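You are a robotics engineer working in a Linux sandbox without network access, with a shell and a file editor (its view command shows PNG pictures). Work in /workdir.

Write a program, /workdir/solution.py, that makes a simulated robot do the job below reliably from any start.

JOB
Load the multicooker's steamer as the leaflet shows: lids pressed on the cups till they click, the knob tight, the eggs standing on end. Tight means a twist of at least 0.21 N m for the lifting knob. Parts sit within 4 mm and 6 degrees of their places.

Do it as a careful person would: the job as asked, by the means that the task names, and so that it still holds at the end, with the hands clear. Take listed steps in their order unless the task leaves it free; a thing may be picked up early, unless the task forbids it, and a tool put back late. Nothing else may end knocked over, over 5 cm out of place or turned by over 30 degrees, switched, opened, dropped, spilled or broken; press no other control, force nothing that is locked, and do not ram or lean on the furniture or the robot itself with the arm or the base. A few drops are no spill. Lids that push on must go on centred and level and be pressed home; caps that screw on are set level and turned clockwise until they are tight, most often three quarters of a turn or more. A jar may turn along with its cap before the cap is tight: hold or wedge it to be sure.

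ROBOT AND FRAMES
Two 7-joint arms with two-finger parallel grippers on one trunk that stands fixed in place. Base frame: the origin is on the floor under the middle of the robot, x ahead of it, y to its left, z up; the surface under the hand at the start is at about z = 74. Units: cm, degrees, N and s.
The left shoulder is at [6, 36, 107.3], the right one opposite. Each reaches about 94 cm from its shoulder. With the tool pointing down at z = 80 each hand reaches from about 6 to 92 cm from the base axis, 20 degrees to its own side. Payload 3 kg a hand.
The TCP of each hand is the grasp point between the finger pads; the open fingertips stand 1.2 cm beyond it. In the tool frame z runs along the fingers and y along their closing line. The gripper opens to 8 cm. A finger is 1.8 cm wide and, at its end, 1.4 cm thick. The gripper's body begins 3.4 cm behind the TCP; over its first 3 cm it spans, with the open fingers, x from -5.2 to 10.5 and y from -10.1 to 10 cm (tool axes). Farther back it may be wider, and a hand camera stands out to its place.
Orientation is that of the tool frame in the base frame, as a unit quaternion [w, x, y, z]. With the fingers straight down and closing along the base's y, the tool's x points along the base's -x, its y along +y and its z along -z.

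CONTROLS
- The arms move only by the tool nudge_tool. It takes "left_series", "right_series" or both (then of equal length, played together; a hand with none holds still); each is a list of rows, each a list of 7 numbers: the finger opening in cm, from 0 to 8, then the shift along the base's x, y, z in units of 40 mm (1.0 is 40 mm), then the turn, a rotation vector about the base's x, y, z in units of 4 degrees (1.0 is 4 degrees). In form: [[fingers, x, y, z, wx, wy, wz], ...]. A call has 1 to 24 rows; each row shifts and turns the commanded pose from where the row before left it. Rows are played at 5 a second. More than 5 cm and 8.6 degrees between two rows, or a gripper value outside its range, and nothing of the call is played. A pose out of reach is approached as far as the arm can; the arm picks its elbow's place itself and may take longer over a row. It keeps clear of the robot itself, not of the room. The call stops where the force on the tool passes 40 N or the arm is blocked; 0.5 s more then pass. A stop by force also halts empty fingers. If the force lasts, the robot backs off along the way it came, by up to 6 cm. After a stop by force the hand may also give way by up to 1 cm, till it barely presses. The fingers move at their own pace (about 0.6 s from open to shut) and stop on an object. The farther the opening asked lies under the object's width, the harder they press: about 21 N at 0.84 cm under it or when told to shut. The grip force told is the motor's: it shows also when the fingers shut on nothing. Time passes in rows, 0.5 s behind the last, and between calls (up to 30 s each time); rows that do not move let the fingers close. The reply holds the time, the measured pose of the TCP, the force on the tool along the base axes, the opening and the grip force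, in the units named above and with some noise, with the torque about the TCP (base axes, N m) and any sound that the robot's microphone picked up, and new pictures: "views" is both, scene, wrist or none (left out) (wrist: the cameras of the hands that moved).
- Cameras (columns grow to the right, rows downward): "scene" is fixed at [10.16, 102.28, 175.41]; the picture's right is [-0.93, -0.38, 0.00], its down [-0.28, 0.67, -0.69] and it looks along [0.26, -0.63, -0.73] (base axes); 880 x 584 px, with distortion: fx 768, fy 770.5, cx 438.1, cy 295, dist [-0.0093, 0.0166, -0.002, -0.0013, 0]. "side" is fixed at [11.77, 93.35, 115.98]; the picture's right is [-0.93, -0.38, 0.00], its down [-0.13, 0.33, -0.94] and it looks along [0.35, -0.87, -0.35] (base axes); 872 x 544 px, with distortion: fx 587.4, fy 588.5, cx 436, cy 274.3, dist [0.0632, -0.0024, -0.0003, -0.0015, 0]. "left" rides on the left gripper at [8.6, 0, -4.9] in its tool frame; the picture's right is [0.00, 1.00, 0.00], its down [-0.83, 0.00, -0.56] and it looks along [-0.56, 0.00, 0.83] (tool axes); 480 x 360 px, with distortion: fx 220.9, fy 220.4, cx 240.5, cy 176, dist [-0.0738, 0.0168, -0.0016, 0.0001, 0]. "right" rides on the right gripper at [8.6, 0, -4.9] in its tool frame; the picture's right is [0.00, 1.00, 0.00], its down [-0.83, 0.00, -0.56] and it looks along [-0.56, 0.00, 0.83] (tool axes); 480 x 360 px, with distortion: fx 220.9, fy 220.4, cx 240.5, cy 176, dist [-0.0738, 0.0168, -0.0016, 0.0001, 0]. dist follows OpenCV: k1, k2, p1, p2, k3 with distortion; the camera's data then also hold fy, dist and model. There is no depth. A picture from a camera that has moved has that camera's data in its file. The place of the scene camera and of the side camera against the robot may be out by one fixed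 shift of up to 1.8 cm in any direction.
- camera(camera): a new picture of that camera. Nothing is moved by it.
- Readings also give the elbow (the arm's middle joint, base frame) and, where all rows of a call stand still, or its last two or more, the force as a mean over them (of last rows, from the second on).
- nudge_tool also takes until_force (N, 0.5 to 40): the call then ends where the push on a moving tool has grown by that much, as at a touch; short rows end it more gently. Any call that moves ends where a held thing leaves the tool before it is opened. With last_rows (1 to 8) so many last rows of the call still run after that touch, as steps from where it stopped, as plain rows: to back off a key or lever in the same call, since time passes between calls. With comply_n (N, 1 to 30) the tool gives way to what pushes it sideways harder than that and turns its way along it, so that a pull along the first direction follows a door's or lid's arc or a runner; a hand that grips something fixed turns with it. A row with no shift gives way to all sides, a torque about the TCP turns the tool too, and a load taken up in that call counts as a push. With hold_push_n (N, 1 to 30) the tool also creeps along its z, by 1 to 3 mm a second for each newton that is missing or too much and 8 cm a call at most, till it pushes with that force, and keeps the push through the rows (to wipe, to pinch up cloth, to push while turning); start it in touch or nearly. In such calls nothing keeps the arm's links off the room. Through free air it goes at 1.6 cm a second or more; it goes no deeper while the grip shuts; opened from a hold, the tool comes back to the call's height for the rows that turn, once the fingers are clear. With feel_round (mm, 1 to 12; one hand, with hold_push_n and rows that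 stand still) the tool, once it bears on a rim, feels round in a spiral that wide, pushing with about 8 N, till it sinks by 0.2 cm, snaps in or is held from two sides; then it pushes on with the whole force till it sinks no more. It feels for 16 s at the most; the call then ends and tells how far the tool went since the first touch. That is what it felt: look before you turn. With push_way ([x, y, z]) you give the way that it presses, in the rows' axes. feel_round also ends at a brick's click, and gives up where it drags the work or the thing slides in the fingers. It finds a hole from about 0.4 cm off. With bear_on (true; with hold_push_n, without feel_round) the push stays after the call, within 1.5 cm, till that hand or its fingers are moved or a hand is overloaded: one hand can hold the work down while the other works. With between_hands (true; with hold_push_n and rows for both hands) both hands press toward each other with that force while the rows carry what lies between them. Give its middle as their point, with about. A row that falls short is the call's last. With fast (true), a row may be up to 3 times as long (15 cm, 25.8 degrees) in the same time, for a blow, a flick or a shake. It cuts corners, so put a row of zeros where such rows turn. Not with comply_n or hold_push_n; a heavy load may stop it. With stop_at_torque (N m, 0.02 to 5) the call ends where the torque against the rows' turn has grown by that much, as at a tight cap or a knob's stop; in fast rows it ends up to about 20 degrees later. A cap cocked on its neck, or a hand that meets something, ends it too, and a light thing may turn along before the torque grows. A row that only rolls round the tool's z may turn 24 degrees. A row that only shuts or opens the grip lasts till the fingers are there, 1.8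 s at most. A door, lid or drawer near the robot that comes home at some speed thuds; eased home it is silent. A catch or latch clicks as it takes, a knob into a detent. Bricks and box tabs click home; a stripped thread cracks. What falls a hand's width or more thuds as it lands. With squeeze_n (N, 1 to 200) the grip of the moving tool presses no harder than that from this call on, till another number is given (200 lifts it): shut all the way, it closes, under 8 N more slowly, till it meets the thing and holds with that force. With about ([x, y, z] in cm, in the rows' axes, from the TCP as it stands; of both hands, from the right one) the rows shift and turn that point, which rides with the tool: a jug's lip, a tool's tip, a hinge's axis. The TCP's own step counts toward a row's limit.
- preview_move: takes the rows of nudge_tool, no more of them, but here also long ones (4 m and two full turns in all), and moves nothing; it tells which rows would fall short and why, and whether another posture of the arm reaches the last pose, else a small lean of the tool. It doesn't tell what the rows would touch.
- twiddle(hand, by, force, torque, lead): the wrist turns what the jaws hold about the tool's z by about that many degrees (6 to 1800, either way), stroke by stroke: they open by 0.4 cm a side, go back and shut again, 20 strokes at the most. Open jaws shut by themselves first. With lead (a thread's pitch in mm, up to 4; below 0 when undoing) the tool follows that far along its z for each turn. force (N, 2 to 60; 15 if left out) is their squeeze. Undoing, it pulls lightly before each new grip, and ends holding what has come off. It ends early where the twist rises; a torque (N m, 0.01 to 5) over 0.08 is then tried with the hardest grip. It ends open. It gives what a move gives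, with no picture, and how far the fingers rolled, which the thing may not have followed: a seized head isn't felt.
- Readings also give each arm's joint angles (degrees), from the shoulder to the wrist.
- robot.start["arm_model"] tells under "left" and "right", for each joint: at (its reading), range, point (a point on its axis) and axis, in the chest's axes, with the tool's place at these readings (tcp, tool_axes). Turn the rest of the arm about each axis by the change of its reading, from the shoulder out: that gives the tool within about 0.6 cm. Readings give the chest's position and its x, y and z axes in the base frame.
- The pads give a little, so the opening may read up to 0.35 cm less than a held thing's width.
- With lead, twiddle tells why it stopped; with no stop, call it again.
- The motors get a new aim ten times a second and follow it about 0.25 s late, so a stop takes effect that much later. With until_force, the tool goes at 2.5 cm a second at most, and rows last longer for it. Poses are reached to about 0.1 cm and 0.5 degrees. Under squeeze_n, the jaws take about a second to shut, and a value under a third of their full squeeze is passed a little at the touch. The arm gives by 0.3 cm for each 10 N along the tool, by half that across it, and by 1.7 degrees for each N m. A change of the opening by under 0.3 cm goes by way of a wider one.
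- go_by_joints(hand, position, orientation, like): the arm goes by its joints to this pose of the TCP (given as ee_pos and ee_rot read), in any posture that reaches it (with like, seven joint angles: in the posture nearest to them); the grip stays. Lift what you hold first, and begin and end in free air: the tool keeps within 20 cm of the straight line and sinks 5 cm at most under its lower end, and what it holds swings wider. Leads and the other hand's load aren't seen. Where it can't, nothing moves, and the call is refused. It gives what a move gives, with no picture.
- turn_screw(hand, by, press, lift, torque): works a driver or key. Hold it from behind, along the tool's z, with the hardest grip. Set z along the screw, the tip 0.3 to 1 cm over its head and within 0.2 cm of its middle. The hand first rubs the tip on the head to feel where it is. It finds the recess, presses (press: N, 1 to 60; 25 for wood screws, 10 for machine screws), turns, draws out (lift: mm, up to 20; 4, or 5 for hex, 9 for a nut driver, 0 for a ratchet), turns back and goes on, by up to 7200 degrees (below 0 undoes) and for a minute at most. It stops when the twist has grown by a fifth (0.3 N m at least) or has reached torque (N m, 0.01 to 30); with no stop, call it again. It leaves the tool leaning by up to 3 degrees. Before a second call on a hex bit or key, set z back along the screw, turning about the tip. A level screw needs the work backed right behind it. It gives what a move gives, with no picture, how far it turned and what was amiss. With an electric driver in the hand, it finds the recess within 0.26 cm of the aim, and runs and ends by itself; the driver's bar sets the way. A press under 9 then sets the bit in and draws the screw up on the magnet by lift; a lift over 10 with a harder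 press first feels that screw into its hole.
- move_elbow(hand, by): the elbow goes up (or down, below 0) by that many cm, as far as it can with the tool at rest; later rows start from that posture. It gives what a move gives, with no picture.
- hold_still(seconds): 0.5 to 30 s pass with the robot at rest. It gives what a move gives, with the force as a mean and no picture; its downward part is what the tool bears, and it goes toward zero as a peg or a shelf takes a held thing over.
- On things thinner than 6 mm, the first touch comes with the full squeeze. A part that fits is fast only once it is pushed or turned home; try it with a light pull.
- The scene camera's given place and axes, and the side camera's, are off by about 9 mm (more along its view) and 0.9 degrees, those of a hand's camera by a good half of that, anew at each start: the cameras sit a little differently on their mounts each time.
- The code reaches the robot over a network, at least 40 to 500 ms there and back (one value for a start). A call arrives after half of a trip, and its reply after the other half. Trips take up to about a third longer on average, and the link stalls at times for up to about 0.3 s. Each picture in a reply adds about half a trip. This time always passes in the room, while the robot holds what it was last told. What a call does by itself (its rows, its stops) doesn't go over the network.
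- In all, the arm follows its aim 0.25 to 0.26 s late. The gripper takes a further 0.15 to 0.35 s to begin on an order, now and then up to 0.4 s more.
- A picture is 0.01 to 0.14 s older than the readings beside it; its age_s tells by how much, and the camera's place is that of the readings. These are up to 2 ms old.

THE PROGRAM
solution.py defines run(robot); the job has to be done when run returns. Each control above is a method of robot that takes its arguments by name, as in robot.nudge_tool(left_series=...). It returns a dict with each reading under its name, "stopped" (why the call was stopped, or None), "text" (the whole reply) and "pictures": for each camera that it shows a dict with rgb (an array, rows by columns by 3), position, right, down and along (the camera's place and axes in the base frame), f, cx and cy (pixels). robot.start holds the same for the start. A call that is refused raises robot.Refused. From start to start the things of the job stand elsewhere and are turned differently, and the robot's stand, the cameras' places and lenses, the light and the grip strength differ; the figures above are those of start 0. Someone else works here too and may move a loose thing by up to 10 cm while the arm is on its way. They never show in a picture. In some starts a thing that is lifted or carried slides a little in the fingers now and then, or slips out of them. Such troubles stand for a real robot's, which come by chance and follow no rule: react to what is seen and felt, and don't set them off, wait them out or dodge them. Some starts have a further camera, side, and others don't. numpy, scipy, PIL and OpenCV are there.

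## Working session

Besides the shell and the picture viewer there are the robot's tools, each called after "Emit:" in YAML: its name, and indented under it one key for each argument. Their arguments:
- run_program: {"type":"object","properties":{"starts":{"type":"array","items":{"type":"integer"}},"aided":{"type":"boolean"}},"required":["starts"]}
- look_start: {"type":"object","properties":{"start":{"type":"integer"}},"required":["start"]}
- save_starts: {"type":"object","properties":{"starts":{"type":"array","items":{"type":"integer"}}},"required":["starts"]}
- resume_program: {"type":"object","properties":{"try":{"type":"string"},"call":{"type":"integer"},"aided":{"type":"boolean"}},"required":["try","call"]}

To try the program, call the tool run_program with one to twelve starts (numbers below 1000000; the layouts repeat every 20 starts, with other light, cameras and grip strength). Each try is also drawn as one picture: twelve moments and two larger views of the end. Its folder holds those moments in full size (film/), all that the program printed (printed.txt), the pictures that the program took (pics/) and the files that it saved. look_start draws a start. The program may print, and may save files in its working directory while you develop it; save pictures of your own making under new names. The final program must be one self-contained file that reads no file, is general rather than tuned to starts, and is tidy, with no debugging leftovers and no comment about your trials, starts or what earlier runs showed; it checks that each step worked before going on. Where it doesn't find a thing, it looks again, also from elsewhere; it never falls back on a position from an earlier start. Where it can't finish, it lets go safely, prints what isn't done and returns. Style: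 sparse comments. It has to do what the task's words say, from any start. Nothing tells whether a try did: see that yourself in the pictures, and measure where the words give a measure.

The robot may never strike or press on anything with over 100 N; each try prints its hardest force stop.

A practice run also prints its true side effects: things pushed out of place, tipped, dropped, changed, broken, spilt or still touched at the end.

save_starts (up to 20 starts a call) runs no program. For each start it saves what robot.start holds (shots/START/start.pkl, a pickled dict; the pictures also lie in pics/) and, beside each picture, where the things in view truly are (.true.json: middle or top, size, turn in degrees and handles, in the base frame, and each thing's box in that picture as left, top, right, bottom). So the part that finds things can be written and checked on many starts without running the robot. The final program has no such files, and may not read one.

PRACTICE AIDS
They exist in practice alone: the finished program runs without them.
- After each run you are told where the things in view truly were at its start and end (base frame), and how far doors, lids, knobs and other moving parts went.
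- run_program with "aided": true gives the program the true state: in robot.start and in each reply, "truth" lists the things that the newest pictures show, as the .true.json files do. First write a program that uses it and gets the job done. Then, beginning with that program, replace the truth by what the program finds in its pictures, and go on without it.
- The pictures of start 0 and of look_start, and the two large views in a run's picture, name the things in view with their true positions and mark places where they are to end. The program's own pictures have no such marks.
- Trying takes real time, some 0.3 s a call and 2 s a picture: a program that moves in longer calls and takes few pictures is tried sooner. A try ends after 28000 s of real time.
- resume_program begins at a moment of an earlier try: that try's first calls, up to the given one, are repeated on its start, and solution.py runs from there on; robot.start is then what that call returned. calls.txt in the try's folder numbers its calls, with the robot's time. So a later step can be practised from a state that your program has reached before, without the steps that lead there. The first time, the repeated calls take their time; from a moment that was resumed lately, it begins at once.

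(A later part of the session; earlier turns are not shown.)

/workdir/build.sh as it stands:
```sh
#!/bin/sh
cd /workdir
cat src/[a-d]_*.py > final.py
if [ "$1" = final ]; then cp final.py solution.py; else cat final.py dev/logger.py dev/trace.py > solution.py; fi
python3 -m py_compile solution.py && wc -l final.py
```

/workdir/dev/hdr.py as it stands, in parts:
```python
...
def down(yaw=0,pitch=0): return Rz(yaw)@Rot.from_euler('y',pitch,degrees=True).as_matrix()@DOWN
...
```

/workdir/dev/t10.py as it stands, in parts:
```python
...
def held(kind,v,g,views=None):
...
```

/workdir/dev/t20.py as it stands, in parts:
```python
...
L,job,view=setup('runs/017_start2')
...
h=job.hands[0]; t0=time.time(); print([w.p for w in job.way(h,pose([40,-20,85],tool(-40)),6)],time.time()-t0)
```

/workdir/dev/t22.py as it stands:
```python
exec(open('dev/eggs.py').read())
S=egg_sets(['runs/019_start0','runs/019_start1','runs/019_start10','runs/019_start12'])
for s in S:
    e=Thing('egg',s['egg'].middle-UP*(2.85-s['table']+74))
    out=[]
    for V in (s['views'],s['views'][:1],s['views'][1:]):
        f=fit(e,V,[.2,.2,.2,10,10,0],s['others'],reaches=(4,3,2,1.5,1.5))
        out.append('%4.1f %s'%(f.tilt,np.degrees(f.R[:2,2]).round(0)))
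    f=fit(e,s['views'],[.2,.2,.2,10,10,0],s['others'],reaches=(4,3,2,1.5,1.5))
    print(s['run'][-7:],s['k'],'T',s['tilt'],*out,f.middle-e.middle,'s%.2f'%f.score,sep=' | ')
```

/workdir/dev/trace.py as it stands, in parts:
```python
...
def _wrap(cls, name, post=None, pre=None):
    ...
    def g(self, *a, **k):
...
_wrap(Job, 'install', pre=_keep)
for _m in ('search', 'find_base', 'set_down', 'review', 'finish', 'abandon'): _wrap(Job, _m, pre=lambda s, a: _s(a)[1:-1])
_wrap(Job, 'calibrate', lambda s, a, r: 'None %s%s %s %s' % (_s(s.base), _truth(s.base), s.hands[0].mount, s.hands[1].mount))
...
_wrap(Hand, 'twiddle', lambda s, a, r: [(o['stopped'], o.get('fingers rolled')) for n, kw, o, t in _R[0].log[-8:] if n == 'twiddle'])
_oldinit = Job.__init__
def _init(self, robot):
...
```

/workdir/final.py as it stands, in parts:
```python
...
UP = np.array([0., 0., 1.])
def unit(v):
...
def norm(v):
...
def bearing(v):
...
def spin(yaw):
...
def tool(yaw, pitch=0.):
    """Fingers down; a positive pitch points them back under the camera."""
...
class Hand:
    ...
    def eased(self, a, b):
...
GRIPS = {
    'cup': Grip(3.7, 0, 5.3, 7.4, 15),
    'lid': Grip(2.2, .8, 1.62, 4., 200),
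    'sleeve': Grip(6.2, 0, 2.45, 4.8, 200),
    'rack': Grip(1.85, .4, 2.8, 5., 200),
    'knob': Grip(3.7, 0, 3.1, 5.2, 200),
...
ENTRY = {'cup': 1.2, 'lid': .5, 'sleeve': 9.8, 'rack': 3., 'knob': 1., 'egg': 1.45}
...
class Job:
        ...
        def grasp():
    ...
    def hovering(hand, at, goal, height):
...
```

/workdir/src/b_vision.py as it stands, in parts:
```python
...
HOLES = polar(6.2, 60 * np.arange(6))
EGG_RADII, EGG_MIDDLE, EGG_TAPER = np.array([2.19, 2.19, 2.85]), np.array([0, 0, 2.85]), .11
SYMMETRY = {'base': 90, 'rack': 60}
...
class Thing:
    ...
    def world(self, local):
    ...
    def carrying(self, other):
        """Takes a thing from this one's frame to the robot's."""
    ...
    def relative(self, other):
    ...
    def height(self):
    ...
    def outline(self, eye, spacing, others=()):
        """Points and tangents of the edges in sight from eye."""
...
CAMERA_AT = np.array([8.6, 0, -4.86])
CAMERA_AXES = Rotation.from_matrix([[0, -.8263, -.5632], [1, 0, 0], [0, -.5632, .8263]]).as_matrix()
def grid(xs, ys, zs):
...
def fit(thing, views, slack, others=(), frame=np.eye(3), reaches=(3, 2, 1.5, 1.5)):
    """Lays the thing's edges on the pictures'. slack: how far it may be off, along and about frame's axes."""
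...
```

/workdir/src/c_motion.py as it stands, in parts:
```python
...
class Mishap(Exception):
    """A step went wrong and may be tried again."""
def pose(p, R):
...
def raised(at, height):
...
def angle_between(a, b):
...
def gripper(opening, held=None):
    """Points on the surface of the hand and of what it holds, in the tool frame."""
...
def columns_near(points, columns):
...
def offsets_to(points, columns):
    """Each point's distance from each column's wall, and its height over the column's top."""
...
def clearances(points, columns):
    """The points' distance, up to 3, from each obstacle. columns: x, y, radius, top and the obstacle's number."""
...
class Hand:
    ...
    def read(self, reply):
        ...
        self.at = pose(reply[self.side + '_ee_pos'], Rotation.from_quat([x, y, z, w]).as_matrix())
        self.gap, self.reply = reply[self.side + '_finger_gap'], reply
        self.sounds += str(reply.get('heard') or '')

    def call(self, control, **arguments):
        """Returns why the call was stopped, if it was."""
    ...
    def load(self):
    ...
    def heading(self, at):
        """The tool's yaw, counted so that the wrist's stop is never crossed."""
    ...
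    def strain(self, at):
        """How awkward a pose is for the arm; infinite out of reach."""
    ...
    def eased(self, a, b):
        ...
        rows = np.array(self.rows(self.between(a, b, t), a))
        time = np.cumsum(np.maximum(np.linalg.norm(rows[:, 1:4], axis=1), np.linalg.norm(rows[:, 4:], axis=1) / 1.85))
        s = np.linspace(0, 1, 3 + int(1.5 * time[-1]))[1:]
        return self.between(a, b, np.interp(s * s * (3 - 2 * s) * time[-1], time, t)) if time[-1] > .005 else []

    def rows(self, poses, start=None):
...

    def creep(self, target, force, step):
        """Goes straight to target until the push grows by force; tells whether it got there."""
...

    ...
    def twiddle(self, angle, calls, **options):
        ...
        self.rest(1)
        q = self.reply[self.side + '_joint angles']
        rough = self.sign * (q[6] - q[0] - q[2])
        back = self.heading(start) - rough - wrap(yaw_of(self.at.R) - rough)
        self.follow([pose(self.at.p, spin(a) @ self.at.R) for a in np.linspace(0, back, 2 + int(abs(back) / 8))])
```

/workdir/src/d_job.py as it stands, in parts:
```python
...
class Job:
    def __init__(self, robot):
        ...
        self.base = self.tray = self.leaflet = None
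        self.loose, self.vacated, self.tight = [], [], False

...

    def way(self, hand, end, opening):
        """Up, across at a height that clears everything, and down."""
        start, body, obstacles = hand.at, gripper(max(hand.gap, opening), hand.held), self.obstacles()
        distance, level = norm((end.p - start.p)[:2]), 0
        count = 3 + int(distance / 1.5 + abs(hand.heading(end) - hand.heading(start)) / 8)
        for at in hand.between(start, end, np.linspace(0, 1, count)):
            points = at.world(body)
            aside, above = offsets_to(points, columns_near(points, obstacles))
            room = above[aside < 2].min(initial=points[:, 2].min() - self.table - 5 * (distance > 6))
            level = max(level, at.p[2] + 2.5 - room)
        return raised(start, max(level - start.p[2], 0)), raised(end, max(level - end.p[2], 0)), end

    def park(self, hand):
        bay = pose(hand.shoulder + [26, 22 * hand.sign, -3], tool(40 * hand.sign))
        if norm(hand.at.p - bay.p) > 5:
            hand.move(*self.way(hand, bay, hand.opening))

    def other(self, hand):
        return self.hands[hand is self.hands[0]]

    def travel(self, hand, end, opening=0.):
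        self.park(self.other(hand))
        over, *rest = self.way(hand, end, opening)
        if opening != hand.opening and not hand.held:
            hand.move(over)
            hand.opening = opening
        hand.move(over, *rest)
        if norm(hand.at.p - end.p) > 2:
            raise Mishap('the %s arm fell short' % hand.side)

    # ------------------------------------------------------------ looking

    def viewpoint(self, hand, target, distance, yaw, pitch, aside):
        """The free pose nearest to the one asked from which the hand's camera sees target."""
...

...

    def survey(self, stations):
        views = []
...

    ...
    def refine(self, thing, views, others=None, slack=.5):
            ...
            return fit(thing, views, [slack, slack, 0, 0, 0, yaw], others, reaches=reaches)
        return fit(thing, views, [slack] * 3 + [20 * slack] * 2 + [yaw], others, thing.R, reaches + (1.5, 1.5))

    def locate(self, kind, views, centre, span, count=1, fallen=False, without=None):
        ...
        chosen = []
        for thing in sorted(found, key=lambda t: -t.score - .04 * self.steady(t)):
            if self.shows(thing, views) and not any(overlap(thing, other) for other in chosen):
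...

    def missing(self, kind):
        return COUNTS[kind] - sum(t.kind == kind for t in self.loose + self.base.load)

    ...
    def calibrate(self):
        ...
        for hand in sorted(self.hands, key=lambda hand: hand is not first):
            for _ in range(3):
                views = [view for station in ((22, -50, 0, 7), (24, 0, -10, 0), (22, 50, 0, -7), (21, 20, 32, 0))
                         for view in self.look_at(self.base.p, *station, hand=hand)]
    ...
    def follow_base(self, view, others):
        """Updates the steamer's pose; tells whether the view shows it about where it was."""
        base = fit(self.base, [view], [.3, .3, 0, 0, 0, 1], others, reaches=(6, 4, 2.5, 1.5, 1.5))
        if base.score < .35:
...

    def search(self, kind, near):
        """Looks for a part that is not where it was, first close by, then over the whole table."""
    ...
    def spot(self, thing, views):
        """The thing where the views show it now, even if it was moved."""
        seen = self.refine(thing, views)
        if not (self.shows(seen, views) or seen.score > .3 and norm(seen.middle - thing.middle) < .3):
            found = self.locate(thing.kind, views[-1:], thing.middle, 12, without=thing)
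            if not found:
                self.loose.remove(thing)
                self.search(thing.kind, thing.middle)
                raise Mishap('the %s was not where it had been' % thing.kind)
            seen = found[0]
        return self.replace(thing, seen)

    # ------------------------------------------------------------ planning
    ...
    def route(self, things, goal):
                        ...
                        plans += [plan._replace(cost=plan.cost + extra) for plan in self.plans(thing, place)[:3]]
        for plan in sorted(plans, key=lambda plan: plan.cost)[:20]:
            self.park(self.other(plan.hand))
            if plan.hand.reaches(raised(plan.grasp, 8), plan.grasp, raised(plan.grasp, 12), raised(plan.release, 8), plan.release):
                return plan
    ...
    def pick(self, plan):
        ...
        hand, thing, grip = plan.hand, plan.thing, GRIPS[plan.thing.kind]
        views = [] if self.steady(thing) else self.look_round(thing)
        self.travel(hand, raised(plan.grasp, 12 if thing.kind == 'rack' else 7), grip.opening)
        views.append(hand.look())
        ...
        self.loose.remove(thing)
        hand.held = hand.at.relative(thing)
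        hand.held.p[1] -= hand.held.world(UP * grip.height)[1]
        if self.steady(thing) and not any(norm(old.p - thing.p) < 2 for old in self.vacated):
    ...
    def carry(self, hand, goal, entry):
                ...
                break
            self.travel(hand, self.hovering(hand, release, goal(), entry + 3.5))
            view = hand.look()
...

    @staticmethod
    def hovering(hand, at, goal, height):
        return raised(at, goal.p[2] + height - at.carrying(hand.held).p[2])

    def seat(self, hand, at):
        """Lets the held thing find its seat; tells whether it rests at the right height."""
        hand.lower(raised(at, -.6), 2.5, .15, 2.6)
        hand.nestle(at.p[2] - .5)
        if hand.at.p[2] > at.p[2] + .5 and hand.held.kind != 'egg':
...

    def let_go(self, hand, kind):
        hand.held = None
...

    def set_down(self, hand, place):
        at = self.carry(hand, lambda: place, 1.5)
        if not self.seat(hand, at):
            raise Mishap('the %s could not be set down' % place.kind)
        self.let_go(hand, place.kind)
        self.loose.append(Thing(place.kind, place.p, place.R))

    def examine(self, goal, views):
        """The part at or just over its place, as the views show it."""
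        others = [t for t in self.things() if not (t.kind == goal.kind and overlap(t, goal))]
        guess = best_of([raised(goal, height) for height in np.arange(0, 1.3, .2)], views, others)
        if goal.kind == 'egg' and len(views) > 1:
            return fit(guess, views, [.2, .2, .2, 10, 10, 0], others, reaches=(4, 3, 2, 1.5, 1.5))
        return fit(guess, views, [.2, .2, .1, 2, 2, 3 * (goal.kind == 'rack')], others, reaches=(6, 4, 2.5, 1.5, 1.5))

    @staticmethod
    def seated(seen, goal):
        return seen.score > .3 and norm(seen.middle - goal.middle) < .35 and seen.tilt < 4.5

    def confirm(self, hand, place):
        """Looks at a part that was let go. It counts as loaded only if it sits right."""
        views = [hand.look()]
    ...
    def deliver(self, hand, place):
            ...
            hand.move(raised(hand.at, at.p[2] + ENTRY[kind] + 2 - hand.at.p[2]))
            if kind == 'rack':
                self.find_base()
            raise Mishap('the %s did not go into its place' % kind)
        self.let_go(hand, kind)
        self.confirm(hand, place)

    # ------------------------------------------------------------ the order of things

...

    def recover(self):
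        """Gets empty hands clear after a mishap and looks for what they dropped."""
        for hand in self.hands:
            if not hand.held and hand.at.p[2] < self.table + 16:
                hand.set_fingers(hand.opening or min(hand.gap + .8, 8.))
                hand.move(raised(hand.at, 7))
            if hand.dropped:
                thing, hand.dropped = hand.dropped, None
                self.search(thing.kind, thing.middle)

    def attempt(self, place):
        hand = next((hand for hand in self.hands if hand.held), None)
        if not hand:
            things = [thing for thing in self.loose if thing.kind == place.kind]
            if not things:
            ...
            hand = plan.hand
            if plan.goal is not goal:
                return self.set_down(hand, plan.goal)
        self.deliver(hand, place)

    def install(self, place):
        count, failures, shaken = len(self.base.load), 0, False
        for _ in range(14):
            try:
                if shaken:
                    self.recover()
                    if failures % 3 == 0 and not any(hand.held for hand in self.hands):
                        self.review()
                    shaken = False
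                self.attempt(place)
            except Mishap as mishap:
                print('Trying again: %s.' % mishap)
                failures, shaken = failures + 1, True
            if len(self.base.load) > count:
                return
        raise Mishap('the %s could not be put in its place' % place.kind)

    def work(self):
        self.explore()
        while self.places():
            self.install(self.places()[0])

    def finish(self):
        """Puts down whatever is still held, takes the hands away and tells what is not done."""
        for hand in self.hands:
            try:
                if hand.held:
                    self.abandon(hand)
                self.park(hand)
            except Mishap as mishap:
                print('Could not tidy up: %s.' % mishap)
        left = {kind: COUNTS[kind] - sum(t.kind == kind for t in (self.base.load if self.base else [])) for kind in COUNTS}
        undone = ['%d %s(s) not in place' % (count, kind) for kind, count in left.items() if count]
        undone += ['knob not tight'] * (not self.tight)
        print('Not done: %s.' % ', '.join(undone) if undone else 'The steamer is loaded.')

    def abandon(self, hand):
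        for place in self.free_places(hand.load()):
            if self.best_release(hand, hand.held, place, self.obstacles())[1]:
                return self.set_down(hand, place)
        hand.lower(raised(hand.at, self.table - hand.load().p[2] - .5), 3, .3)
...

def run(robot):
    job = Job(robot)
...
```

Emit:
run_program:
  starts: [0]
  aided: true

```text
start 0: the program ran to its end; ended at 40 s after 16 calls; force stops 0; side effects: none; picture: runs/020_start0/film.png
truly, at the start (base frame, cm): steamer base middle [49.8, 4.0, 79.7], turned -41.0 degrees; pudding cup middle [29.7, 19.4, 76.1], turned 39.0 degrees; pudding cup middle [35.5, 52.2, 76.1], turned -6.0 degrees; pudding cup middle [32.2, 40.8, 76.1], turned 28.0 degrees; pudding cup middle [37.2, 30.2, 76.1], turned -125.0 degrees; spacer sleeve middle [54.5, 47.0, 77.4], turned 78.0 degrees; egg rack middle [52.5, 33.6, 75.0], turned -91.0 degrees; brown egg middle [45.6, -18.7, 77.5], turned -91.0 degrees; brown egg middle [45.5, -25.5, 77.5], turned -91.0 degrees; brown egg middle [45.4, -32.3, 77.5], turned -91.0 degrees; brown egg middle [52.4, -18.8, 77.5], turned -91.0 degrees; brown egg middle [52.3, -25.6, 77.5], turned -91.0 degrees; brown egg middle [52.2, -32.4, 77.5], turned -91.0 degrees; cup lid middle [26.5, -12.5, 75.1], turned -19.0 degrees; cup lid middle [28.9, -22.5, 75.1], turned -120.0 degrees; cup lid middle [29.5, 4.5, 75.1], turned 147.0 degrees
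truly, at the end (base frame, cm): steamer base middle [49.8, 4.0, 79.7], turned -41.0 degrees; pudding cup middle [29.7, 19.4, 76.1], turned 39.0 degrees; pudding cup middle [35.5, 52.2, 76.1], turned -6.0 degrees; pudding cup middle [32.2, 40.8, 76.1], turned 28.0 degrees; pudding cup middle [37.2, 30.2, 76.1], turned -125.0 degrees; spacer sleeve middle [54.5, 47.0, 77.4], turned 78.0 degrees; egg rack middle [52.5, 33.6, 75.0], turned -91.0 degrees; brown egg middle [45.6, -18.7, 77.5], turned -91.0 degrees; brown egg middle [45.5, -25.5, 77.5], turned -91.0 degrees; brown egg middle [45.4, -32.3, 77.5], turned -91.0 degrees; brown egg middle [52.4, -18.8, 77.5], turned -91.0 degrees; brown egg middle [52.3, -25.6, 77.5], turned -91.0 degrees; brown egg middle [52.2, -32.4, 77.5], turned -91.0 degrees; cup lid middle [26.5, -12.5, 75.1], turned -19.0 degrees; cup lid middle [28.9, -22.5, 75.1], turned -120.0 degrees; cup lid middle [29.5, 4.5, 75.1], turned 147.0 degrees
bay 3.3 [-25.6, -37.1, -14.4, 156.7, -9.9, 59.9, 7.7] [-6.29, -32.6, 137.42] [ 31.98 -58.09 104.4 ] -39.8 None []
bad bay 5.8 [27.5, -70.1, -57.0, 152.1, -52.1, 86.5, 44.4] [-15.73, -55.21, 122.29] [ 32.01 -58.03 104.26] -40.1 None []
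elbow 7.9 [-20.6, -37.9, -19.2, 156.7, -13.2, 60.4, 10.8] [-7.35, -33.92, 136.83] [ 32.01 -58.   104.3 ] -40.1 None ['right hand out of reach, approached as far as the arm can: row 1']
bad bay 10.2 [27.5, -70.1, -57.0, 152.1, -52.1, 86.4, 44.4] [-15.91, -55.3, 122.42] [ 32.02 -58.03 104.25] -40.1 None []
reset 13.0 [-39.8, -36.0, -0.4, 157.1, -0.3, 58.9, -0.3] [-3.25, -28.53, 137.72] [ 32.   -58.04 104.25] -39.7 None []
out 19.1 [2.1, -1.7, 39.8, 124.7, 1.1, 56.6, 3.9] [11.48, -30.53, 139.0] [ 45.26  -0.46 104.13] 37.4 None ['right hand out of reach, approached as far as the arm can: row 1 (row 1: the arm would meet the other arm; short by 2.3 cm and 3.0 degrees)']
a move was refused (it found no way there; nothing moved)
bad out 19.1 [2.1, -1.7, 39.8, 124.7, 1.1, 56.6, 3.9] [11.48, -30.53, 139.0] [ 45.26  -0.46 104.13] 37.4 None ['right hand out of reach, approached as far as the arm can: row 1 (row 1: the arm would meet the other arm; short by 2.3 cm and 3.0 degrees)']
elbow 20.4 [2.1, -1.7, 39.8, 124.7, 1.1, 56.6, 3.9] [11.48, -30.53, 139.0] [ 45.27  -0.46 104.14] 37.4 None ['right hand out of reach, approached as far as the arm can: row 1']
elbow 21.4 [2.1, -1.7, 39.8, 124.7, 1.1, 56.6, 3.9] [11.48, -30.53, 139.0] [ 45.27  -0.46 104.14] 37.4 None ['right hand out of reach, approached as far as the arm can: row 1']
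mid 23.8 [-4.0, -6.9, 29.4, 130.4, 4.5, 55.6, -17.6] [9.71, -32.24, 139.44] [ 50.98 -14.01 103.99] 40.2 None []
bad mid 28.2 [116.5, -50.3, -77.1, 126.4, -50.5, 76.0, 22.6] [23.7, -53.13, 128.85] [ 50.98 -14.02 104.01] 40.0 None []
elbow 30.5 [74.8, -8.9, -47.6, 130.3, -7.8, 56.0, -8.1] [11.87, -37.09, 139.3] [ 50.99 -14.   103.99] 39.9 None ['right hand out of reach, approached as far as the arm can: row 1']
bay 35.4 [11.1, -52.0, -47.1, 154.3, -37.4, 71.6, 31.3] [-13.89, -46.2, 131.27] [ 31.98 -57.99 104.23] -39.9 None []
reset 37.8 [-39.8, -36.1, -0.2, 157.1, -0.5, 58.9, 0.4] [-3.37, -28.5, 137.61] [ 32.03 -57.96 104.32] -40.1 None []
after 39.4 [-39.5, -33.4, -0.9, 159.8, -0.2, 53.6, 0.0] [-2.34, -29.51, 138.23] [ 31.99 -58.04 101.32] -40.1 None []
```

```bash
cd /workdir && cp -r src src_019 && python3 - <<'E'
def sub(p,*pairs):
    s=open(p).read()
    for a,b in zip(pairs[::2],pairs[1::2]):
        assert s.count(a)==1,(s.count(a),a)
        s=s.replace(a,b)
    open(p,'w').write(s)
def between(p,a,b):
    s=open(p).read(); i=s.index(a); return s[i:s.index(b,i)]
B,C,D='src/b_vision.py','src/c_motion.py','src/d_job.py'
sub(B,"np.array([2.19, 2.19, 2.85]), np.array([0, 0, 2.85]), .11","np.array([2.18, 2.18, 2.835]), np.array([0, 0, 2.85]), .105")
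sub(C,"self.gap, self.reply = reply[self.side + '_finger_gap'], reply",
 "self.gap, self.joints, self.reply = reply[self.side + '_finger_gap'], reply[self.side + '_joint angles'], reply",
 "        time = np.cumsum(np.maximum(np.linalg.norm(rows[:, 1:4], axis=1), np.linalg.norm(rows[:, 4:], axis=1) / 1.85))\n",
 "        shifts, turns = np.linalg.norm(rows[:, 1:4], axis=1), np.linalg.norm(rows[:, 4:], axis=1)\n"
 "        time = np.cumsum(np.maximum(shifts / (.45 if self.held else 1), turns / 1.85))\n",
 "        q = self.reply[self.side + '_joint angles']\n        rough = self.sign * (q[6] - q[0] - q[2])\n",
 "        rough = self.sign * (self.joints[6] - self.joints[0] - self.joints[2])\n",
 "    def creep(self,","""    def take_posture(self, joints):
        self.call('go_by_joints', hand=self.side, position=self.reply[self.side + '_ee_pos'],
                  orientation=self.reply[self.side + '_ee_rot'], like=joints)

    def creep(self,""")
sub(D,between(D,"    def way(self","    def other(self"),'''    def way(self, hand, end, opening):
        """Up, across and down. An empty hand keeps to one height; a load stays as low as the things below allow."""
        start, body, obstacles = hand.at, gripper(max(hand.gap, opening), hand.held), self.obstacles()
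        distance = norm((end.p - start.p)[:2])
        count = 3 + int(distance / 1.5 + abs(hand.heading(end) - hand.heading(start)) / 8)
        beside, over, floor = (1.4, 1.8, 0) if hand.held else (2, 2.5, 5 * (distance > 6))
        poses, levels = hand.between(start, end, np.linspace(0, 1, count)), []
        for at in poses:
            points = at.world(body)
            aside, above = offsets_to(points, columns_near(points, obstacles))
            room = above[aside < beside].min(initial=points[:, 2].min() - self.table - floor)
            levels.append(max(at.p[2] + over - room, min(start.p[2], end.p[2])))
        levels = np.minimum(np.maximum.accumulate(levels), np.maximum.accumulate(levels[::-1])[::-1])
        low, top = levels.min() if hand.held else levels.max(), levels.max()
        levels = np.minimum(low + 2 * np.ceil((np.maximum(levels[:-1], levels[1:]) - low) / 2 - .1).clip(0), top)
        stops = [raised(start, max(levels[0] - start.p[2], 0))]
        for at, before, after in zip(poses[1:], levels, levels[1:]):
            if before != after:
                stops += [raised(at, before - at.p[2]), raised(at, after - at.p[2])]
        return stops + [raised(end, max(levels[-1] - end.p[2], 0)), end]

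    def park(self, hand):
        """Takes an arm out of the other's way, and untwists its shoulder."""
        bay = pose(hand.shoulder + [26, 22 * hand.sign, -3], tool(40 * hand.sign))
        if norm(hand.at.p - bay.p) > 5:
            hand.move(*self.way(hand, bay, hand.opening))
        if abs(hand.joints[2]) > 25 and norm(hand.at.p - bay.p) < 5 and not hand.held:
            hand.take_posture([-40, -37, 0, 158, 0, 58, 0])

''',
between(D,"    def viewpoint(self","    def survey(self"),'''    def viewpoint(self, hand, target, distance, yaw, pitch, aside, drawback):
        """The free pose nearest to the one asked from which the hand's camera sees target, and its cost."""
        body, obstacles, options, best = gripper(8, hand.held), self.obstacles(), [], (np.inf, None)
        for more_yaw, more_pitch, farther in grid(np.arange(-100, 101, 20), [0, -10, 10, 20, -20, -35, 35], [0, 3, 7, 14]):
            R = tool(bearing(target - hand.shoulder) + yaw + more_yaw, pitch + more_pitch)
            at = pose(target - R @ (CAMERA_AXES @ [aside, 0, distance + farther] + CAMERA_AT), R)
            if -36 < pitch + more_pitch < 46:
                options.append((abs(more_yaw) / 40 + abs(more_pitch) / 15 + farther / 4 + hand.strain(at) / 2, at))
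        for cost, at in sorted(options, key=lambda option: option[0]):
            if cost >= best[0]:
                break
            cost, points = cost + drawback(at.world(CAMERA_AT)), at.world(body)
            if cost < best[0] and points[:, 2].min() > self.table + 9 and clearances(points, obstacles).min() > 2:
                best = cost, at
        return best

    def look_at(self, target, distance, yaw=0, pitch=10, aside=0, hand=None, drawback=lambda eye: 0):
        hand = hand or next((h for h in self.hands if h.held and h.held.kind != 'rack'), None)
        hands = [hand] if hand else [h for h in self.hands if not h.held]
        options = [(*self.viewpoint(h, target, distance, yaw, pitch, aside, drawback), h) for h in hands]
        _, at, hand = min(options, key=lambda option: option[0] + norm(option[2].at.p - target) / 20)
        if at is None:
            return []
        self.travel(hand, at, 8.)
        return [hand.look()]

    def look_round(self, thing):
        """Two low views of a thing, as clear as can be had and about square to each other."""
        views, others = [], [t for t in self.neighbours(thing) if not (t.kind == thing.kind and overlap(t, thing))]

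        def drawback(eye):
            hidden = 1 - len(thing.outline(eye, .5, others)[0]) / len(thing.outline(eye, .5)[0])
            ways = [unit((p - thing.middle)[:2]) for p in [eye] + [view.eye for view in views]]
            return 10 * hidden + sum(8 * (way @ ways[0]) ** 2 for way in ways[1:])

        for yaw in (45, -45):
            views += self.look_at(thing.middle, 14, yaw, -20, drawback=drawback)
        return views

''',
"""        return fit(thing, views, [slack] * 3 + [20 * slack] * 2 + [yaw], others, thing.R, reaches + (1.5, 1.5))
""","""        return fit(thing, views, [slack] * 3 + [40 * slack] * 2 + [yaw], others, thing.R, reaches + (1.5, 1.5))

    def merit(self, thing):
        return thing.score + .04 * self.steady(thing)
""",
"sorted(found, key=lambda t: -t.score - .04 * self.steady(t))","sorted(found, key=self.merit, reverse=True)",
"        return COUNTS[kind] - sum(t.kind == kind for t in self.loose + self.base.load)",
"        return COUNTS[kind] - self.broken.count(kind) - sum(t.kind == kind for t in self.loose + self.base.load)",
"self.loose, self.vacated, self.tight = [], [], False","self.loose, self.vacated, self.broken, self.tight = [], [], [], False",
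between(D,"        base = fit(self.base, [view], [.3","    def search(self"),'''        shifted, turned = (fit(self.base, [view], [.3, .3, 0, 0, 0, yaw], others, reaches=(6, 4, 2.5, 1.5, 1.5))
                           for yaw in (0, 2))
        base = turned if angle_between(turned, self.base) > 2.5 else shifted
        if base.score > .35 and (base is turned or norm(base.p - self.base.p) > .05):
            self.base = base
        return base.score > .35

''',
"""        seen = self.refine(thing, views)
        if not (self.shows""","""        seen = self.refine(thing, views)
        if len(views) > 1:
            seen = max([seen] + self.locate(thing.kind, views, thing.middle, 3, fallen=True, without=thing), key=self.merit)
        if not (self.shows""",
"""        for plan in sorted(plans, key=lambda plan: plan.cost)[:20]:
            self.park(self.other(plan.hand))
""","""        for plan in sorted(plans, key=lambda plan: plan.cost + norm(plan.thing.p - goal.p) / 8)[:20]:
            if abs(plan.hand.joints[0]) > 55 or abs(plan.hand.joints[2]) > 65:
                self.park(plan.hand)
            self.park(self.other(plan.hand))
""",
"        views = [] if self.steady(thing) else self.look_round(thing)\n",
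"        doubtful = not self.steady(thing) or thing.kind == 'egg' and thing.p[2] < self.table + .3\n"
"        views = self.look_round(thing) if doubtful else []\n",
"goal(), entry + 3.5))","goal(), entry + 2.5))",
between(D,"        for _ in range(3):\n            hand.twiddle(1080","    def let_go("),'''        for _ in range(2):
            hand.twiddle(1080, 3, torque=.26)
            hand.set_fingers(0.)
            hand.follow([pose(hand.at.p, spin(-angle) @ hand.at.R) for angle in range(1, 16)], stop_at_torque=.24)
            self.tight = 'torque' in (hand.reply['stopped'] or '')
            if self.tight:
                break
        return True

''',
between(D,"    def set_down(self","    def examine(self"),'''    def set_down(self, hand, place):
        """Tells whether the thing was left standing there."""
        standing = self.seat(hand, self.carry(hand, lambda: place, 1.5))
        self.let_go(hand, place.kind)
        if standing:
            self.loose.append(Thing(place.kind, place.p, place.R))
        return standing

    def put_aside(self, hand):
        """Puts the held thing on the nearest free place; it has to be looked for there."""
        thing = hand.load()
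        for place in sorted(self.free_places(thing), key=lambda place: norm(place.p - thing.p)):
            if self.best_release(hand, hand.held, place, self.obstacles())[1]:
                self.seat(hand, self.carry(hand, lambda: place, 1.5))
                break
        else:
            hand.lower(raised(hand.at, self.table - thing.p[2] - .5), 3, .3)
        hand.dropped = hand.load()
        self.let_go(hand, thing.kind)

''',
"return fit(guess, views, [.2, .2, .2, 10, 10, 0], others, reaches=(4, 3, 2, 1.5, 1.5))","return fit(guess, views, [.2, .2, .2, 20, 20, 0], others, reaches=(4, 3, 2, 1.5, 1.5, 1.5, 1.5))",
between(D,"    def recover(self","    def attempt(self"),'''    def recover(self):
        """Gets empty hands clear after a mishap and looks for what they dropped."""
        for hand in self.hands:
            if not hand.held and hand.at.p[2] < self.table + 16:
                hand.set_fingers(hand.opening or min(hand.gap + .8, 8.))
                hand.move(raised(hand.at, 7))
            if hand.dropped:
                thing, hand.dropped = hand.dropped, None
                if 'crash' in hand.sounds:
                    self.broken.append(thing.kind)
                else:
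                    self.search(thing.kind, thing.middle)

''',
between(D,"    def install(self","    def finish(self"),'''    def install(self, place):
        count, failures, shaken = len(self.base.load), 0, False
        for _ in range(16):
            try:
                if shaken:
                    self.recover(failures)
                    shaken = False
                if COUNTS[place.kind] - self.broken.count(place.kind) == self.loaded(place.kind):
                    break
                self.attempt(place)
            except Mishap as mishap:
                print('Trying again: %s.' % mishap)
                failures, shaken = failures + 1, True
            if len(self.base.load) > count:
                return
        raise Mishap('the %s could not be put in its place' % place.kind)

    def inspect(self):
        """Looks over the eggs once more; those that have been disturbed count as loose again."""
        views = [view for yaw in (40, -40) for view in self.look_at(self.base.world(UP * 10), 20, yaw, 20)]
        if views and self.follow_base(views[0], self.loose):
            for place in [thing for thing in self.base.load if thing.kind == 'egg']:
                goal = self.base.carrying(place)
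                if not self.seated(self.examine(goal, views), goal, 7):
                    self.base.load.remove(place)
                    try:
                        self.confirm(views[-1:], place)
                    except Mishap as mishap:
                        print('Trying again: %s.' % mishap)

    def work(self):
        self.explore()
        for _ in range(3):
            while self.places():
                self.install(self.places()[0])
            self.inspect()
            if not self.places():
                break

''',
"""    def recover(self):
        \"\"\"Gets empty hands clear after a mishap and looks for what they dropped.\"\"\"
        for hand in self.hands:
            if not hand.held and""","""    def recover(self, failures):
        \"\"\"Gets empty hands clear after a mishap and looks for what they dropped; now and then starts afresh.\"\"\"
        for hand in self.hands:
            if hand.held and failures % 3 == 0:
                self.put_aside(hand)
            if not hand.held and""",
"""                    self.search(thing.kind, thing.middle)

    def attempt""","""                    self.search(thing.kind, thing.middle)
        if failures % 3 == 0:
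            self.review()

    def attempt""",
"""    @staticmethod
    def seated(seen, goal):
        return seen.score > .3 and norm(seen.middle - goal.middle) < .35 and seen.tilt < 4.5

    def confirm(self, hand, place):
        \"\"\"Looks at a part that was let go. It counts as loaded only if it sits right.\"\"\"
        views = [hand.look()]
""","""    @staticmethod
    def seated(seen, goal, tilt=4):
        return seen.score > .3 and norm(seen.middle - goal.middle) < .35 and seen.tilt < tilt

    def confirm(self, views, place):
        \"\"\"Looks at a part that was let go. It counts as loaded only if it sits right.\"\"\"
""",
"        self.confirm(hand, place)","        self.confirm([hand.look()], place)",
"""            if kind == 'rack':
                self.find_base()
""","""            if kind == 'rack':
                # If the steamer is where it should be, the post's corners may lie the other way.
                before = self.base
                self.find_base()
                if norm(before.p - self.base.p) < .3:
                    place.R = spin(30) @ place.R
""",
"""            if plan.goal is not goal:
                return self.set_down(hand, plan.goal)
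""","""            if plan.goal is not goal:
                return self.set_down(hand, plan.goal) or self.search(place.kind, plan.goal.p)
""",
"""    def missing(self, kind):
""","""    def loaded(self, kind):
        return sum(t.kind == kind for t in self.base.load) if self.base else 0

    def missing(self, kind):
""",
"        return COUNTS[kind] - self.broken.count(kind) - sum(t.kind == kind for t in self.loose + self.base.load)",
"        return COUNTS[kind] - self.broken.count(kind) - self.loaded(kind) - sum(t.kind == kind for t in self.loose)",
between(D,"        left = {kind: COUNTS","def run(robot)"),'''        undone = ['%d %s(s) not in place' % (count - self.loaded(kind), kind) for kind, count in COUNTS.items()
                  if self.loaded(kind) < count]
        undone += ['knob not tight'] * (not self.tight) + ['%s broken' % kind for kind in self.broken]
        print('Not done: %s.' % ', '.join(undone) if undone else 'The steamer is loaded.')


''',
"self.abandon(hand)","self.put_aside(hand)",
"        hand.held = hand.at.relative(thing)\n","        hand.held, hand.sounds = hand.at.relative(thing), ''\n",
)
s=open('dev/trace.py').read()
s=s.replace("'finish', 'abandon')","'finish', 'put_aside', 'inspect')").replace("_oldinit =","_wrap(Hand, 'take_posture', lambda s, a, r: s.side)\n_oldinit =")
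open('dev/trace.py','w').write(s)
E
./build.sh && sed -i 's/\[.2,.2,.2,10,10,0\]/[.2,.2,.2,20,20,0]/g; s/reaches=(4,3,2,1.5,1.5)/reaches=(4,3,2,1.5,1.5,1.5,1.5)/g' dev/t22.py && python3 dev/t22.py | awk -F'|' '{print $4,$5}' | sort -n | tr '\n' ';'; cat dev/t20.py
```

```text
1446 final.py
 0    0.4 [-0. -0.] ; 0    0.5 [-0.  0.] ; 0    0.6 [-0.  1.] ; 0    0.6 [-1. -0.] ; 0    1.1 [-1.  1.] ; 0    1.2 [0. 1.] ; 0    1.2 [1. 1.] ; 0    1.3 [-1.  0.] ; 0    1.7 [-1.  1.] ; 0    1.9 [-1.  1.] ; 0    2.3 [-2.  1.] ; 1    0.2 [0. 0.] ; 1    0.2 [0. 0.] ; 1    0.7 [-0.  1.] ; 1    0.7 [0. 1.] ; 1    1.8 [ 1. -1.] ; 3    4.4 [ 4. -1.] ; 4    3.7 [-2.  3.] ; 5    4.0 [ 4. -2.] ; 5    4.5 [ 4. -1.] ; 6    6.3 [-3.  6.] ; 6    6.7 [ 5. -4.] ; 7    6.0 [ 1. -6.] ; 8    6.2 [ 0. -6.] ; 9   10.0 [-9. -3.] ; 10    9.2 [ 2. -9.] ;exec(open('dev/full.py').read())
L,job,view=setup('runs/017_start2')
T=true_things(L[4][2]['truth']+L[2][2]['truth']+L[6][2]['truth'])
job.base=Thing('base',[49.6,5.9,74],spin(90))
for t in T:
    if t.kind!='base' and not any(overlap(t,u) for u in job.loose):
        job.loose.append(Thing(t.kind,[*t.p[:2],74.67 if t.kind=='egg' else 74],t.R))
job.loose.append(Thing('knob',[34.9,-27,74])); job.loose.append(Thing('lid',[42.6,-23.1,74]))
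V=[View(o,h.side,h.mount,h.wood) for n,kw,o,tg in L[1:8] if len(o['pictures'])==2 for h in job.hands]
job.tray,job.leaflet=find_tray(V,74),find_leaflet(V,74); print(job.tray.p,job.leaflet.p,len(job.loose))
job.park=lambda h:None
while job.places():
    place=job.places()[0]; t0=time.time()
    p=job.route([t for t in job.loose if t.kind==place.kind],job.base.carrying(place))
    print(place.kind,p.hand.side,round(p.cost,1),p.grasp.p,round(wrap(yaw_of(p.grasp.R))),round(wrap(yaw_of(p.release.R))),round(np.degrees(np.arcsin(p.grasp.R[2,0]))),'%.1fs'%(time.time()-t0))
    job.loose.remove(p.thing); job.base.load.append(place)
    if place.kind=='egg':
        for yaw in (45,-45):
            g=job.base.carrying(place); c,at=job.viewpoint(p.hand,g.middle,15,yaw,-20,0); e=at.world(CAMERA_AT)-g.middle
            print('    ',round(c,1),round(norm(e),1),round(bearing(e)),round(np.degrees(np.arcsin(e[2]/norm(e)))),end='')
        print()
h=job.hands[0]; t0=time.time(); print([w.p for w in job.way(h,pose([40,-20,85],tool(-40)),6)],time.time()-t0)
```

```bash
cd /workdir && python3 - <<'E'
s=open('dev/t20.py').read()
i=s.index("    job.loose.remove(p.thing)")
s=s[:i]+'''    job.loose.remove(p.thing); h=p.hand; h.at=p.grasp; h.held=p.grasp.relative(p.thing); h.gap=GRIPS[place.kind].width; t0=time.time()
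    W=job.way(h,job.hovering(h,p.release,p.goal,ENTRY[place.kind]+2.5),0)
    print('     ',[(round(norm((w.p-p.grasp.p)[:2])),round(w.carrying(h.held).p[2]-74,1)) for w in W],sum(len(h.eased(a,b)) for a,b in zip([h.at]+W,W)),'rows %.1fs'%(time.time()-t0))
    h.held=None; job.base.load.append(place)
    if place.kind=='egg':
        class V:
            def __init__(s,at): s.eye=at.world(CAMERA_AT)
        job.travel=lambda hand,at,o: setattr(hand,'at',at)
        for h in job.hands: h.look=lambda h=h: V(h.at)
        job.base.load.pop(); g=job.base.carrying(place); t0=time.time()
        for v in job.look_round(g):
            e=v.eye-g.middle; print('    ',round(norm(e),1),round(bearing(e)),round(np.degrees(np.arcsin(e[2]/norm(e)))),end='')
        print(' %.1fs'%(time.time()-t0)); job.base.load.append(place)
'''
open('dev/t20.py','w').write(s)
E
python3 dev/t20.py
```

```text
[ 59. -22.  74.] [75.  8. 74.] 17
cup left 0.4 [33.5  7.9 77.7] -60 -60 0 1.0s
      [(0, np.float64(1.8)), (3, np.float64(1.8)), (3, np.float64(3.8)), (6, np.float64(3.8)), (6, np.float64(7.8)), (10, np.float64(7.8)), (10, np.float64(11.8)), (11, np.float64(11.8)), (11, np.float64(13.2)), (21, np.float64(13.2)), (21, np.float64(4.1))] 54 rows 0.1s
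cup right 1.7 [33.  20.3 77.7] 70 70 0 1.1s
      [(0, np.float64(1.8)), (8, np.float64(1.8)), (8, np.float64(3.8)), (16, np.float64(3.8)), (16, np.float64(4.6)), (23, np.float64(4.6)), (23, np.float64(4.1))] 33 rows 0.1s
cup left 1.7 [40.8 47.6 77.7] 10 -10 0 0.9s
      [(0, np.float64(1.8)), (29, np.float64(1.8)), (29, np.float64(3.8)), (35, np.float64(3.8)), (35, np.float64(6.1)), (38, np.float64(6.1)), (38, np.float64(4.1))] 49 rows 0.1s
cup right 4.7 [31.9 32.6 77.7] 80 80 0 0.6s
      [(0, np.float64(1.8)), (18, np.float64(1.8)), (18, np.float64(3.8)), (20, np.float64(3.8)), (20, np.float64(7.8)), (27, np.float64(7.8)), (27, np.float64(9.8)), (28, np.float64(9.8)), (28, np.float64(10.8)), (32, np.float64(10.8)), (32, np.float64(7.8)), (34, np.float64(7.8)), (34, np.float64(4.1))] 63 rows 0.1s
lid left 2.8 [40.7 -9.5 76.2] -70 -70 0 2.7s
      [(0, np.float64(1.8)), (4, np.float64(1.8)), (4, np.float64(3.8)), (7, np.float64(3.8)), (7, np.float64(6.4)), (17, np.float64(7.1)), (17, np.float64(7.1))] 29 rows 0.1s
lid right 2.8 [29.3 -3.8 76.2] 60 70 0 1.9s
      [(0, np.float64(1.8)), (8, np.float64(1.8)), (8, np.float64(3.8)), (11, np.float64(3.8)), (11, np.float64(7.8)), (17, np.float64(7.8)), (17, np.float64(13.2)), (28, np.float64(13.2)), (28, np.float64(7.1))] 53 rows 0.1s
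lid right 3.1 [ 42.6 -23.1  76.2] 30 110 0 1.6s
      [(0, np.float64(1.8)), (6, np.float64(1.8)), (6, np.float64(3.8)), (18, np.float64(3.8)), (18, np.float64(5.8)), (18, np.float64(5.8)), (18, np.float64(7.8)), (25, np.float64(7.8)), (25, np.float64(9.8)), (27, np.float64(9.8)), (27, np.float64(13.2)), (32, np.float64(13.2)), (32, np.float64(7.8)), (33, np.float64(7.8)), (33, np.float64(7.1))] 64 rows 0.1s
lid left 3.6 [ 32.3 -16.2  76.2] -70 -110 0 0.8s
      [(0, np.float64(1.8)), (14, np.float64(1.8)), (14, np.float64(3.8)), (15, np.float64(3.8)), (15, np.float64(6.4)), (23, np.float64(7.1)), (23, np.float64(7.1))] 32 rows 0.1s
sleeve left 2.1 [52.  19.3 80.2] -30 -40 0 0.6s
      [(0, np.float64(1.8)), (1, np.float64(1.8)), (1, np.float64(3.8)), (5, np.float64(3.8)), (5, np.float64(7.8)), (7, np.float64(7.8)), (7, np.float64(9.8)), (10, np.float64(9.8)), (10, np.float64(13.2)), (14, np.float64(13.9)), (14, np.float64(13.9))] 35 rows 0.1s
rack left 1.4 [57.5  38.9  75.85] 6 -45 0 0.1s
      [(0, np.float64(1.8)), (14, np.float64(1.8)), (14, np.float64(3.8)), (16, np.float64(3.8)), (16, np.float64(7.8)), (18, np.float64(7.8)), (18, np.float64(9.8)), (21, np.float64(9.8)), (21, np.float64(11.8)), (23, np.float64(11.8)), (23, np.float64(13.2)), (34, np.float64(13.9)), (34, np.float64(13.9))] 56 rows 0.1s
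knob left 1.9 [ 34.9 -27.   77.7] -80 -40 0 0.1s
      [(0, np.float64(1.8)), (16, np.float64(1.8)), (16, np.float64(3.8)), (21, np.float64(3.8)), (21, np.float64(5.8)), (22, np.float64(5.8)), (22, np.float64(9.8)), (24, np.float64(9.8)), (24, np.float64(11.8)), (31, np.float64(11.8)), (31, np.float64(13.2)), (36, np.float64(13.9)), (36, np.float64(13.9))] 57 rows 0.1s
egg right 3.8 [ 58.7  -14.2   78.07] 70 60 0 8.0s
      [(0, np.float64(3.8)), (7, np.float64(3.8)), (7, np.float64(5.8)), (8, np.float64(5.8)), (8, np.float64(9.8)), (10, np.float64(9.8)), (10, np.float64(11.8)), (17, np.float64(11.8)), (17, np.float64(14.5)), (22, np.float64(14.5)), (22, np.float64(11.8)), (23, np.float64(11.8)), (23, np.float64(11.3))] 55 rows 0.1s
     14.0 -92 71     14.0 178 56 0.8s
egg right 4.3 [ 52.9  -17.7   78.07] -20 120 0 6.4s
      [(0, np.float64(3.8)), (8, np.float64(3.8)), (8, np.float64(5.8)), (9, np.float64(5.8)), (9, np.float64(9.8)), (12, np.float64(9.8)), (12, np.float64(11.8)), (18, np.float64(11.8)), (18, np.float64(15.8)), (19, np.float64(15.8)), (19, np.float64(16.6)), (28, np.float64(16.6)), (28, np.float64(15.8)), (29, np.float64(15.8)), (29, np.float64(11.8)), (30, np.float64(11.8)), (30, np.float64(11.3))] 71 rows 0.2s
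     14.0 -87 56     17.0 -177 71 1.2s
egg right 5.3 [ 62.2  -20.1   78.07] 70 -60 0 4.7s
      [(0, np.float64(3.8)), (15, np.float64(3.8)), (15, np.float64(5.8)), (16, np.float64(5.8)), (16, np.float64(7.8)), (16, np.float64(7.8)), (16, np.float64(9.8)), (17, np.float64(9.8)), (17, np.float64(10.6)), (24, np.float64(11.3)), (24, np.float64(11.3))] 48 rows 0.1s
     14.0 -169 56     14.0 101 56 1.4s
egg right 4.9 [ 56.3  -23.5   78.07] -20 0 -8 3.7s
      [(0, np.float64(3.8)), (9, np.float64(3.8)), (9, np.float64(5.8)), (13, np.float64(5.8)), (13, np.float64(7.8)), (15, np.float64(7.8)), (15, np.float64(9.8)), (17, np.float64(9.8)), (17, np.float64(11.8)), (24, np.float64(11.8)), (24, np.float64(15.8)), (27, np.float64(15.8)), (27, np.float64(16.3)), (32, np.float64(16.3)), (32, np.float64(15.8)), (33, np.float64(15.8)), (33, np.float64(11.8)), (35, np.float64(11.8)), (35, np.float64(11.3))] 77 rows 0.2s
     14.0 -170 36     14.0 100 36 1.1s
egg right 4.0 [ 59.8  -29.4   78.07] 20 60 -8 2.4s
      [(0, np.float64(3.8)), (22, np.float64(3.8)), (22, np.float64(5.8)), (23, np.float64(5.8)), (23, np.float64(9.8)), (24, np.float64(9.8)), (24, np.float64(10.6)), (31, np.float64(11.3)), (31, np.float64(11.3))] 45 rows 0.1s
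     14.0 -96 56     17.0 174 71 1.4s
egg right 11.2 [ 65.7  -25.9   78.07] 20 30 0 1.1s
      [(0, np.float64(3.8)), (16, np.float64(3.8)), (16, np.float64(7.8)), (17, np.float64(7.8)), (17, np.float64(9.8)), (23, np.float64(9.8)), (23, np.float64(13.8)), (27, np.float64(13.8)), (27, np.float64(14.8)), (35, np.float64(14.8)), (35, np.float64(13.8)), (36, np.float64(13.8)), (36, np.float64(11.3))] 65 rows 0.1s
     14.0 -176 56     14.0 94 71 1.3s
```

```bash
cd /workdir && cat > dev/ed.py <<'E'
def sub(p,*pairs):
    s=open(p).read()
    for a,b in zip(pairs[::2],pairs[1::2]):
        assert s.count(a)==1,(s.count(a),a)
        s=s.replace(a,b)
    open(p,'w').write(s)
def between(p,a,b):
    s=open(p).read(); i=s.index(a); return s[i:s.index(b,i)]
A,B,C,D='src/a_head.py','src/b_vision.py','src/c_motion.py','src/d_job.py'
E
python3 - <<'E'
exec(open('dev/ed.py').read())
sub(D,between(D,"    def way(self","    def park(self"),'''    def course(self, hand, corners, body, obstacles):
        """Stops that lead over the corners, and the way's length weighted by its height."""
        poses, bends = corners[:1], []
        for a, b in zip(corners, corners[1:]):
            count = 2 + int(norm((b.p - a.p)[:2]) / 1.5 + abs(hand.heading(b) - hand.heading(a)) / 8)
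            poses += hand.between(a, b, np.arange(1, count + 1) / count)
            bends.append(poses[-1])
        start, end, levels = corners[0], corners[-1], []
        beside, over, floor = (1.4, 1.8, 0) if hand.held else (2, 2.5, 5 * (norm((end.p - start.p)[:2]) > 6))
        for at in poses:
            points = at.world(body)
            aside, above = offsets_to(points, columns_near(points, obstacles))
            room = above[aside < beside].min(initial=points[:, 2].min() - self.table - floor)
            levels.append(max(at.p[2] + over - room, min(start.p[2], end.p[2])))
        levels = np.minimum(np.maximum.accumulate(levels), np.maximum.accumulate(levels[::-1])[::-1])
        low, top = levels.min() if hand.held else levels.max(), levels.max()
        levels = np.minimum(low + 2.5 * np.ceil((np.maximum(levels[:-1], levels[1:]) - low) / 2.5 - .1).clip(0), top)
        stops = [raised(start, max(levels[0] - start.p[2], 0))]
        for at, before, after in zip(poses[1:], levels, levels[1:]):
            if before != after or at in bends:
                stops += [raised(at, before - at.p[2]), raised(at, after - at.p[2])]
        stops += [raised(end, max(levels[-1] - end.p[2], 0)), end]
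        return stops, np.linalg.norm(np.diff([at.p[:2] for at in poses], axis=0), axis=1) @ (levels - self.table - 3) ** 2

    def way(self, hand, end, opening):
        """An empty hand goes up, across and down. A load stays low, and goes round tall things rather than over."""
        body, obstacles = gripper(max(hand.gap, opening), hand.held), self.obstacles()
        options, across = [[hand.at, end]], np.cross(UP, end.p - hand.at.p)
        if hand.held and norm(across) > 10:
            for at, shift in product(hand.between(hand.at, end, [.5, .85]), (-14, -7, 7, 14)):
                corner = pose(at.p + shift * unit(across), at.R)
                if hand.strain(raised(corner, 5)) < 3 and (np.abs(corner.p - TABLE[0])[:2] < TABLE[1] - 10).all():
                    options.append([hand.at, corner, end])
        return min((self.course(hand, corners, body, obstacles) for corners in options), key=lambda found: found[1])[0]

''')
E
./build.sh; sed -i 's/round(w.carrying(h.held).p\[2\]-74,1)/int(round(w.carrying(h.held).p[2]-74))/' dev/t20.py; python3 dev/t20.py | tr -d ' ' | cut -c1-170
```

```text
1460 final.py
[59.-22.74.][75.8.74.]17
cupleft0.4[33.57.977.7]-60-6001.2s
[(0,2),(11,2),(11,4),(17,4),(17,4),(18,4),(18,5),(21,5),(21,4)]46rows0.2s
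cupright1.7[33.20.377.7]707001.2s
[(0,2),(8,2),(8,4),(16,4),(16,5),(23,5),(23,4)]34rows0.2s
cupleft1.7[40.847.677.7]10-1000.9s
[(0,2),(33,2),(33,2),(34,2),(34,4),(37,4),(37,6),(38,6),(38,4)]53rows0.2s
cupright4.7[31.932.677.7]808000.7s
[(0,2),(25,2),(25,4),(29,4),(29,6),(34,6),(34,4)]50rows0.2s
lidleft2.8[40.7-9.576.2]-70-7002.6s
[(0,2),(10,2),(10,4),(11,4),(11,4),(11,4),(11,6),(17,7),(17,7)]36rows0.2s
lidright2.8[29.3-3.876.2]607001.8s
[(0,2),(14,2),(14,4),(27,4),(27,4),(27,4),(27,6),(28,7),(28,7)]51rows0.3s
lidright3.1[42.6-23.176.2]3011001.4s
[(0,2),(31,2),(31,2),(31,2),(31,4),(31,4),(31,8),(32,8),(32,7),(33,7),(33,7)]58rows0.4s
lidleft3.6[32.3-16.276.2]-70-11000.7s
[(0,2),(14,2),(14,4),(15,4),(15,6),(23,7),(23,7)]32rows0.3s
sleeveleft2.1[52.19.380.2]-30-4000.6s
[(0,2),(1,2),(1,4),(5,4),(5,7),(7,7),(7,9),(10,9),(10,13),(14,14),(14,14)]37rows0.2s
rackleft1.4[57.538.975.85]6-4500.1s
[(0,2),(16,2),(16,4),(18,4),(18,4),(19,4),(19,7),(20,7),(20,9),(23,9),(23,13),(34,14),(34,14)]58rows0.3s
knobleft1.9[34.9-27.77.7]-80-4000.1s
[(0,2),(16,2),(16,4),(21,4),(21,7),(22,7),(22,9),(24,9),(24,12),(31,12),(31,13),(36,14),(36,14)]59rows0.4s
eggright3.8[58.7-14.278.07]706007.8s
[(0,4),(14,4),(14,6),(14,6),(14,9),(15,9),(15,11),(23,11),(23,11)]45rows0.4s
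14.0-927114.0178560.9s
eggright4.3[52.9-17.778.07]-2012006.1s
[(0,4),(11,4),(11,6),(15,6),(15,11),(29,11),(29,11),(30,11),(30,11)]56rows0.6s
14.0-875617.0-177711.2s
eggright5.3[62.2-20.178.07]70-6005.0s
[(0,4),(15,4),(15,6),(16,6),(16,11),(24,11),(24,11)]44rows0.7s
14.0-1695614.0101561.2s
eggright4.9[56.3-23.578.07]-200-83.6s
[(0,4),(22,4),(22,4),(25,4),(25,6),(26,6),(26,9),(26,9),(26,11),(35,11),(35,11)]61rows0.4s
14.0-1703614.0100361.1s
eggright4.0[59.8-29.478.07]2060-82.4s
[(0,4),(22,4),(22,6),(23,6),(23,9),(24,9),(24,11),(31,11),(31,11)]46rows0.5s
14.0-965617.0174711.4s
eggright11.2[65.7-25.978.07]203001.0s
[(0,4),(34,4),(34,4),(34,4),(34,11),(35,11),(35,12),(36,12),(36,11)]63rows0.5s
14.0-1765614.094711.4s
```

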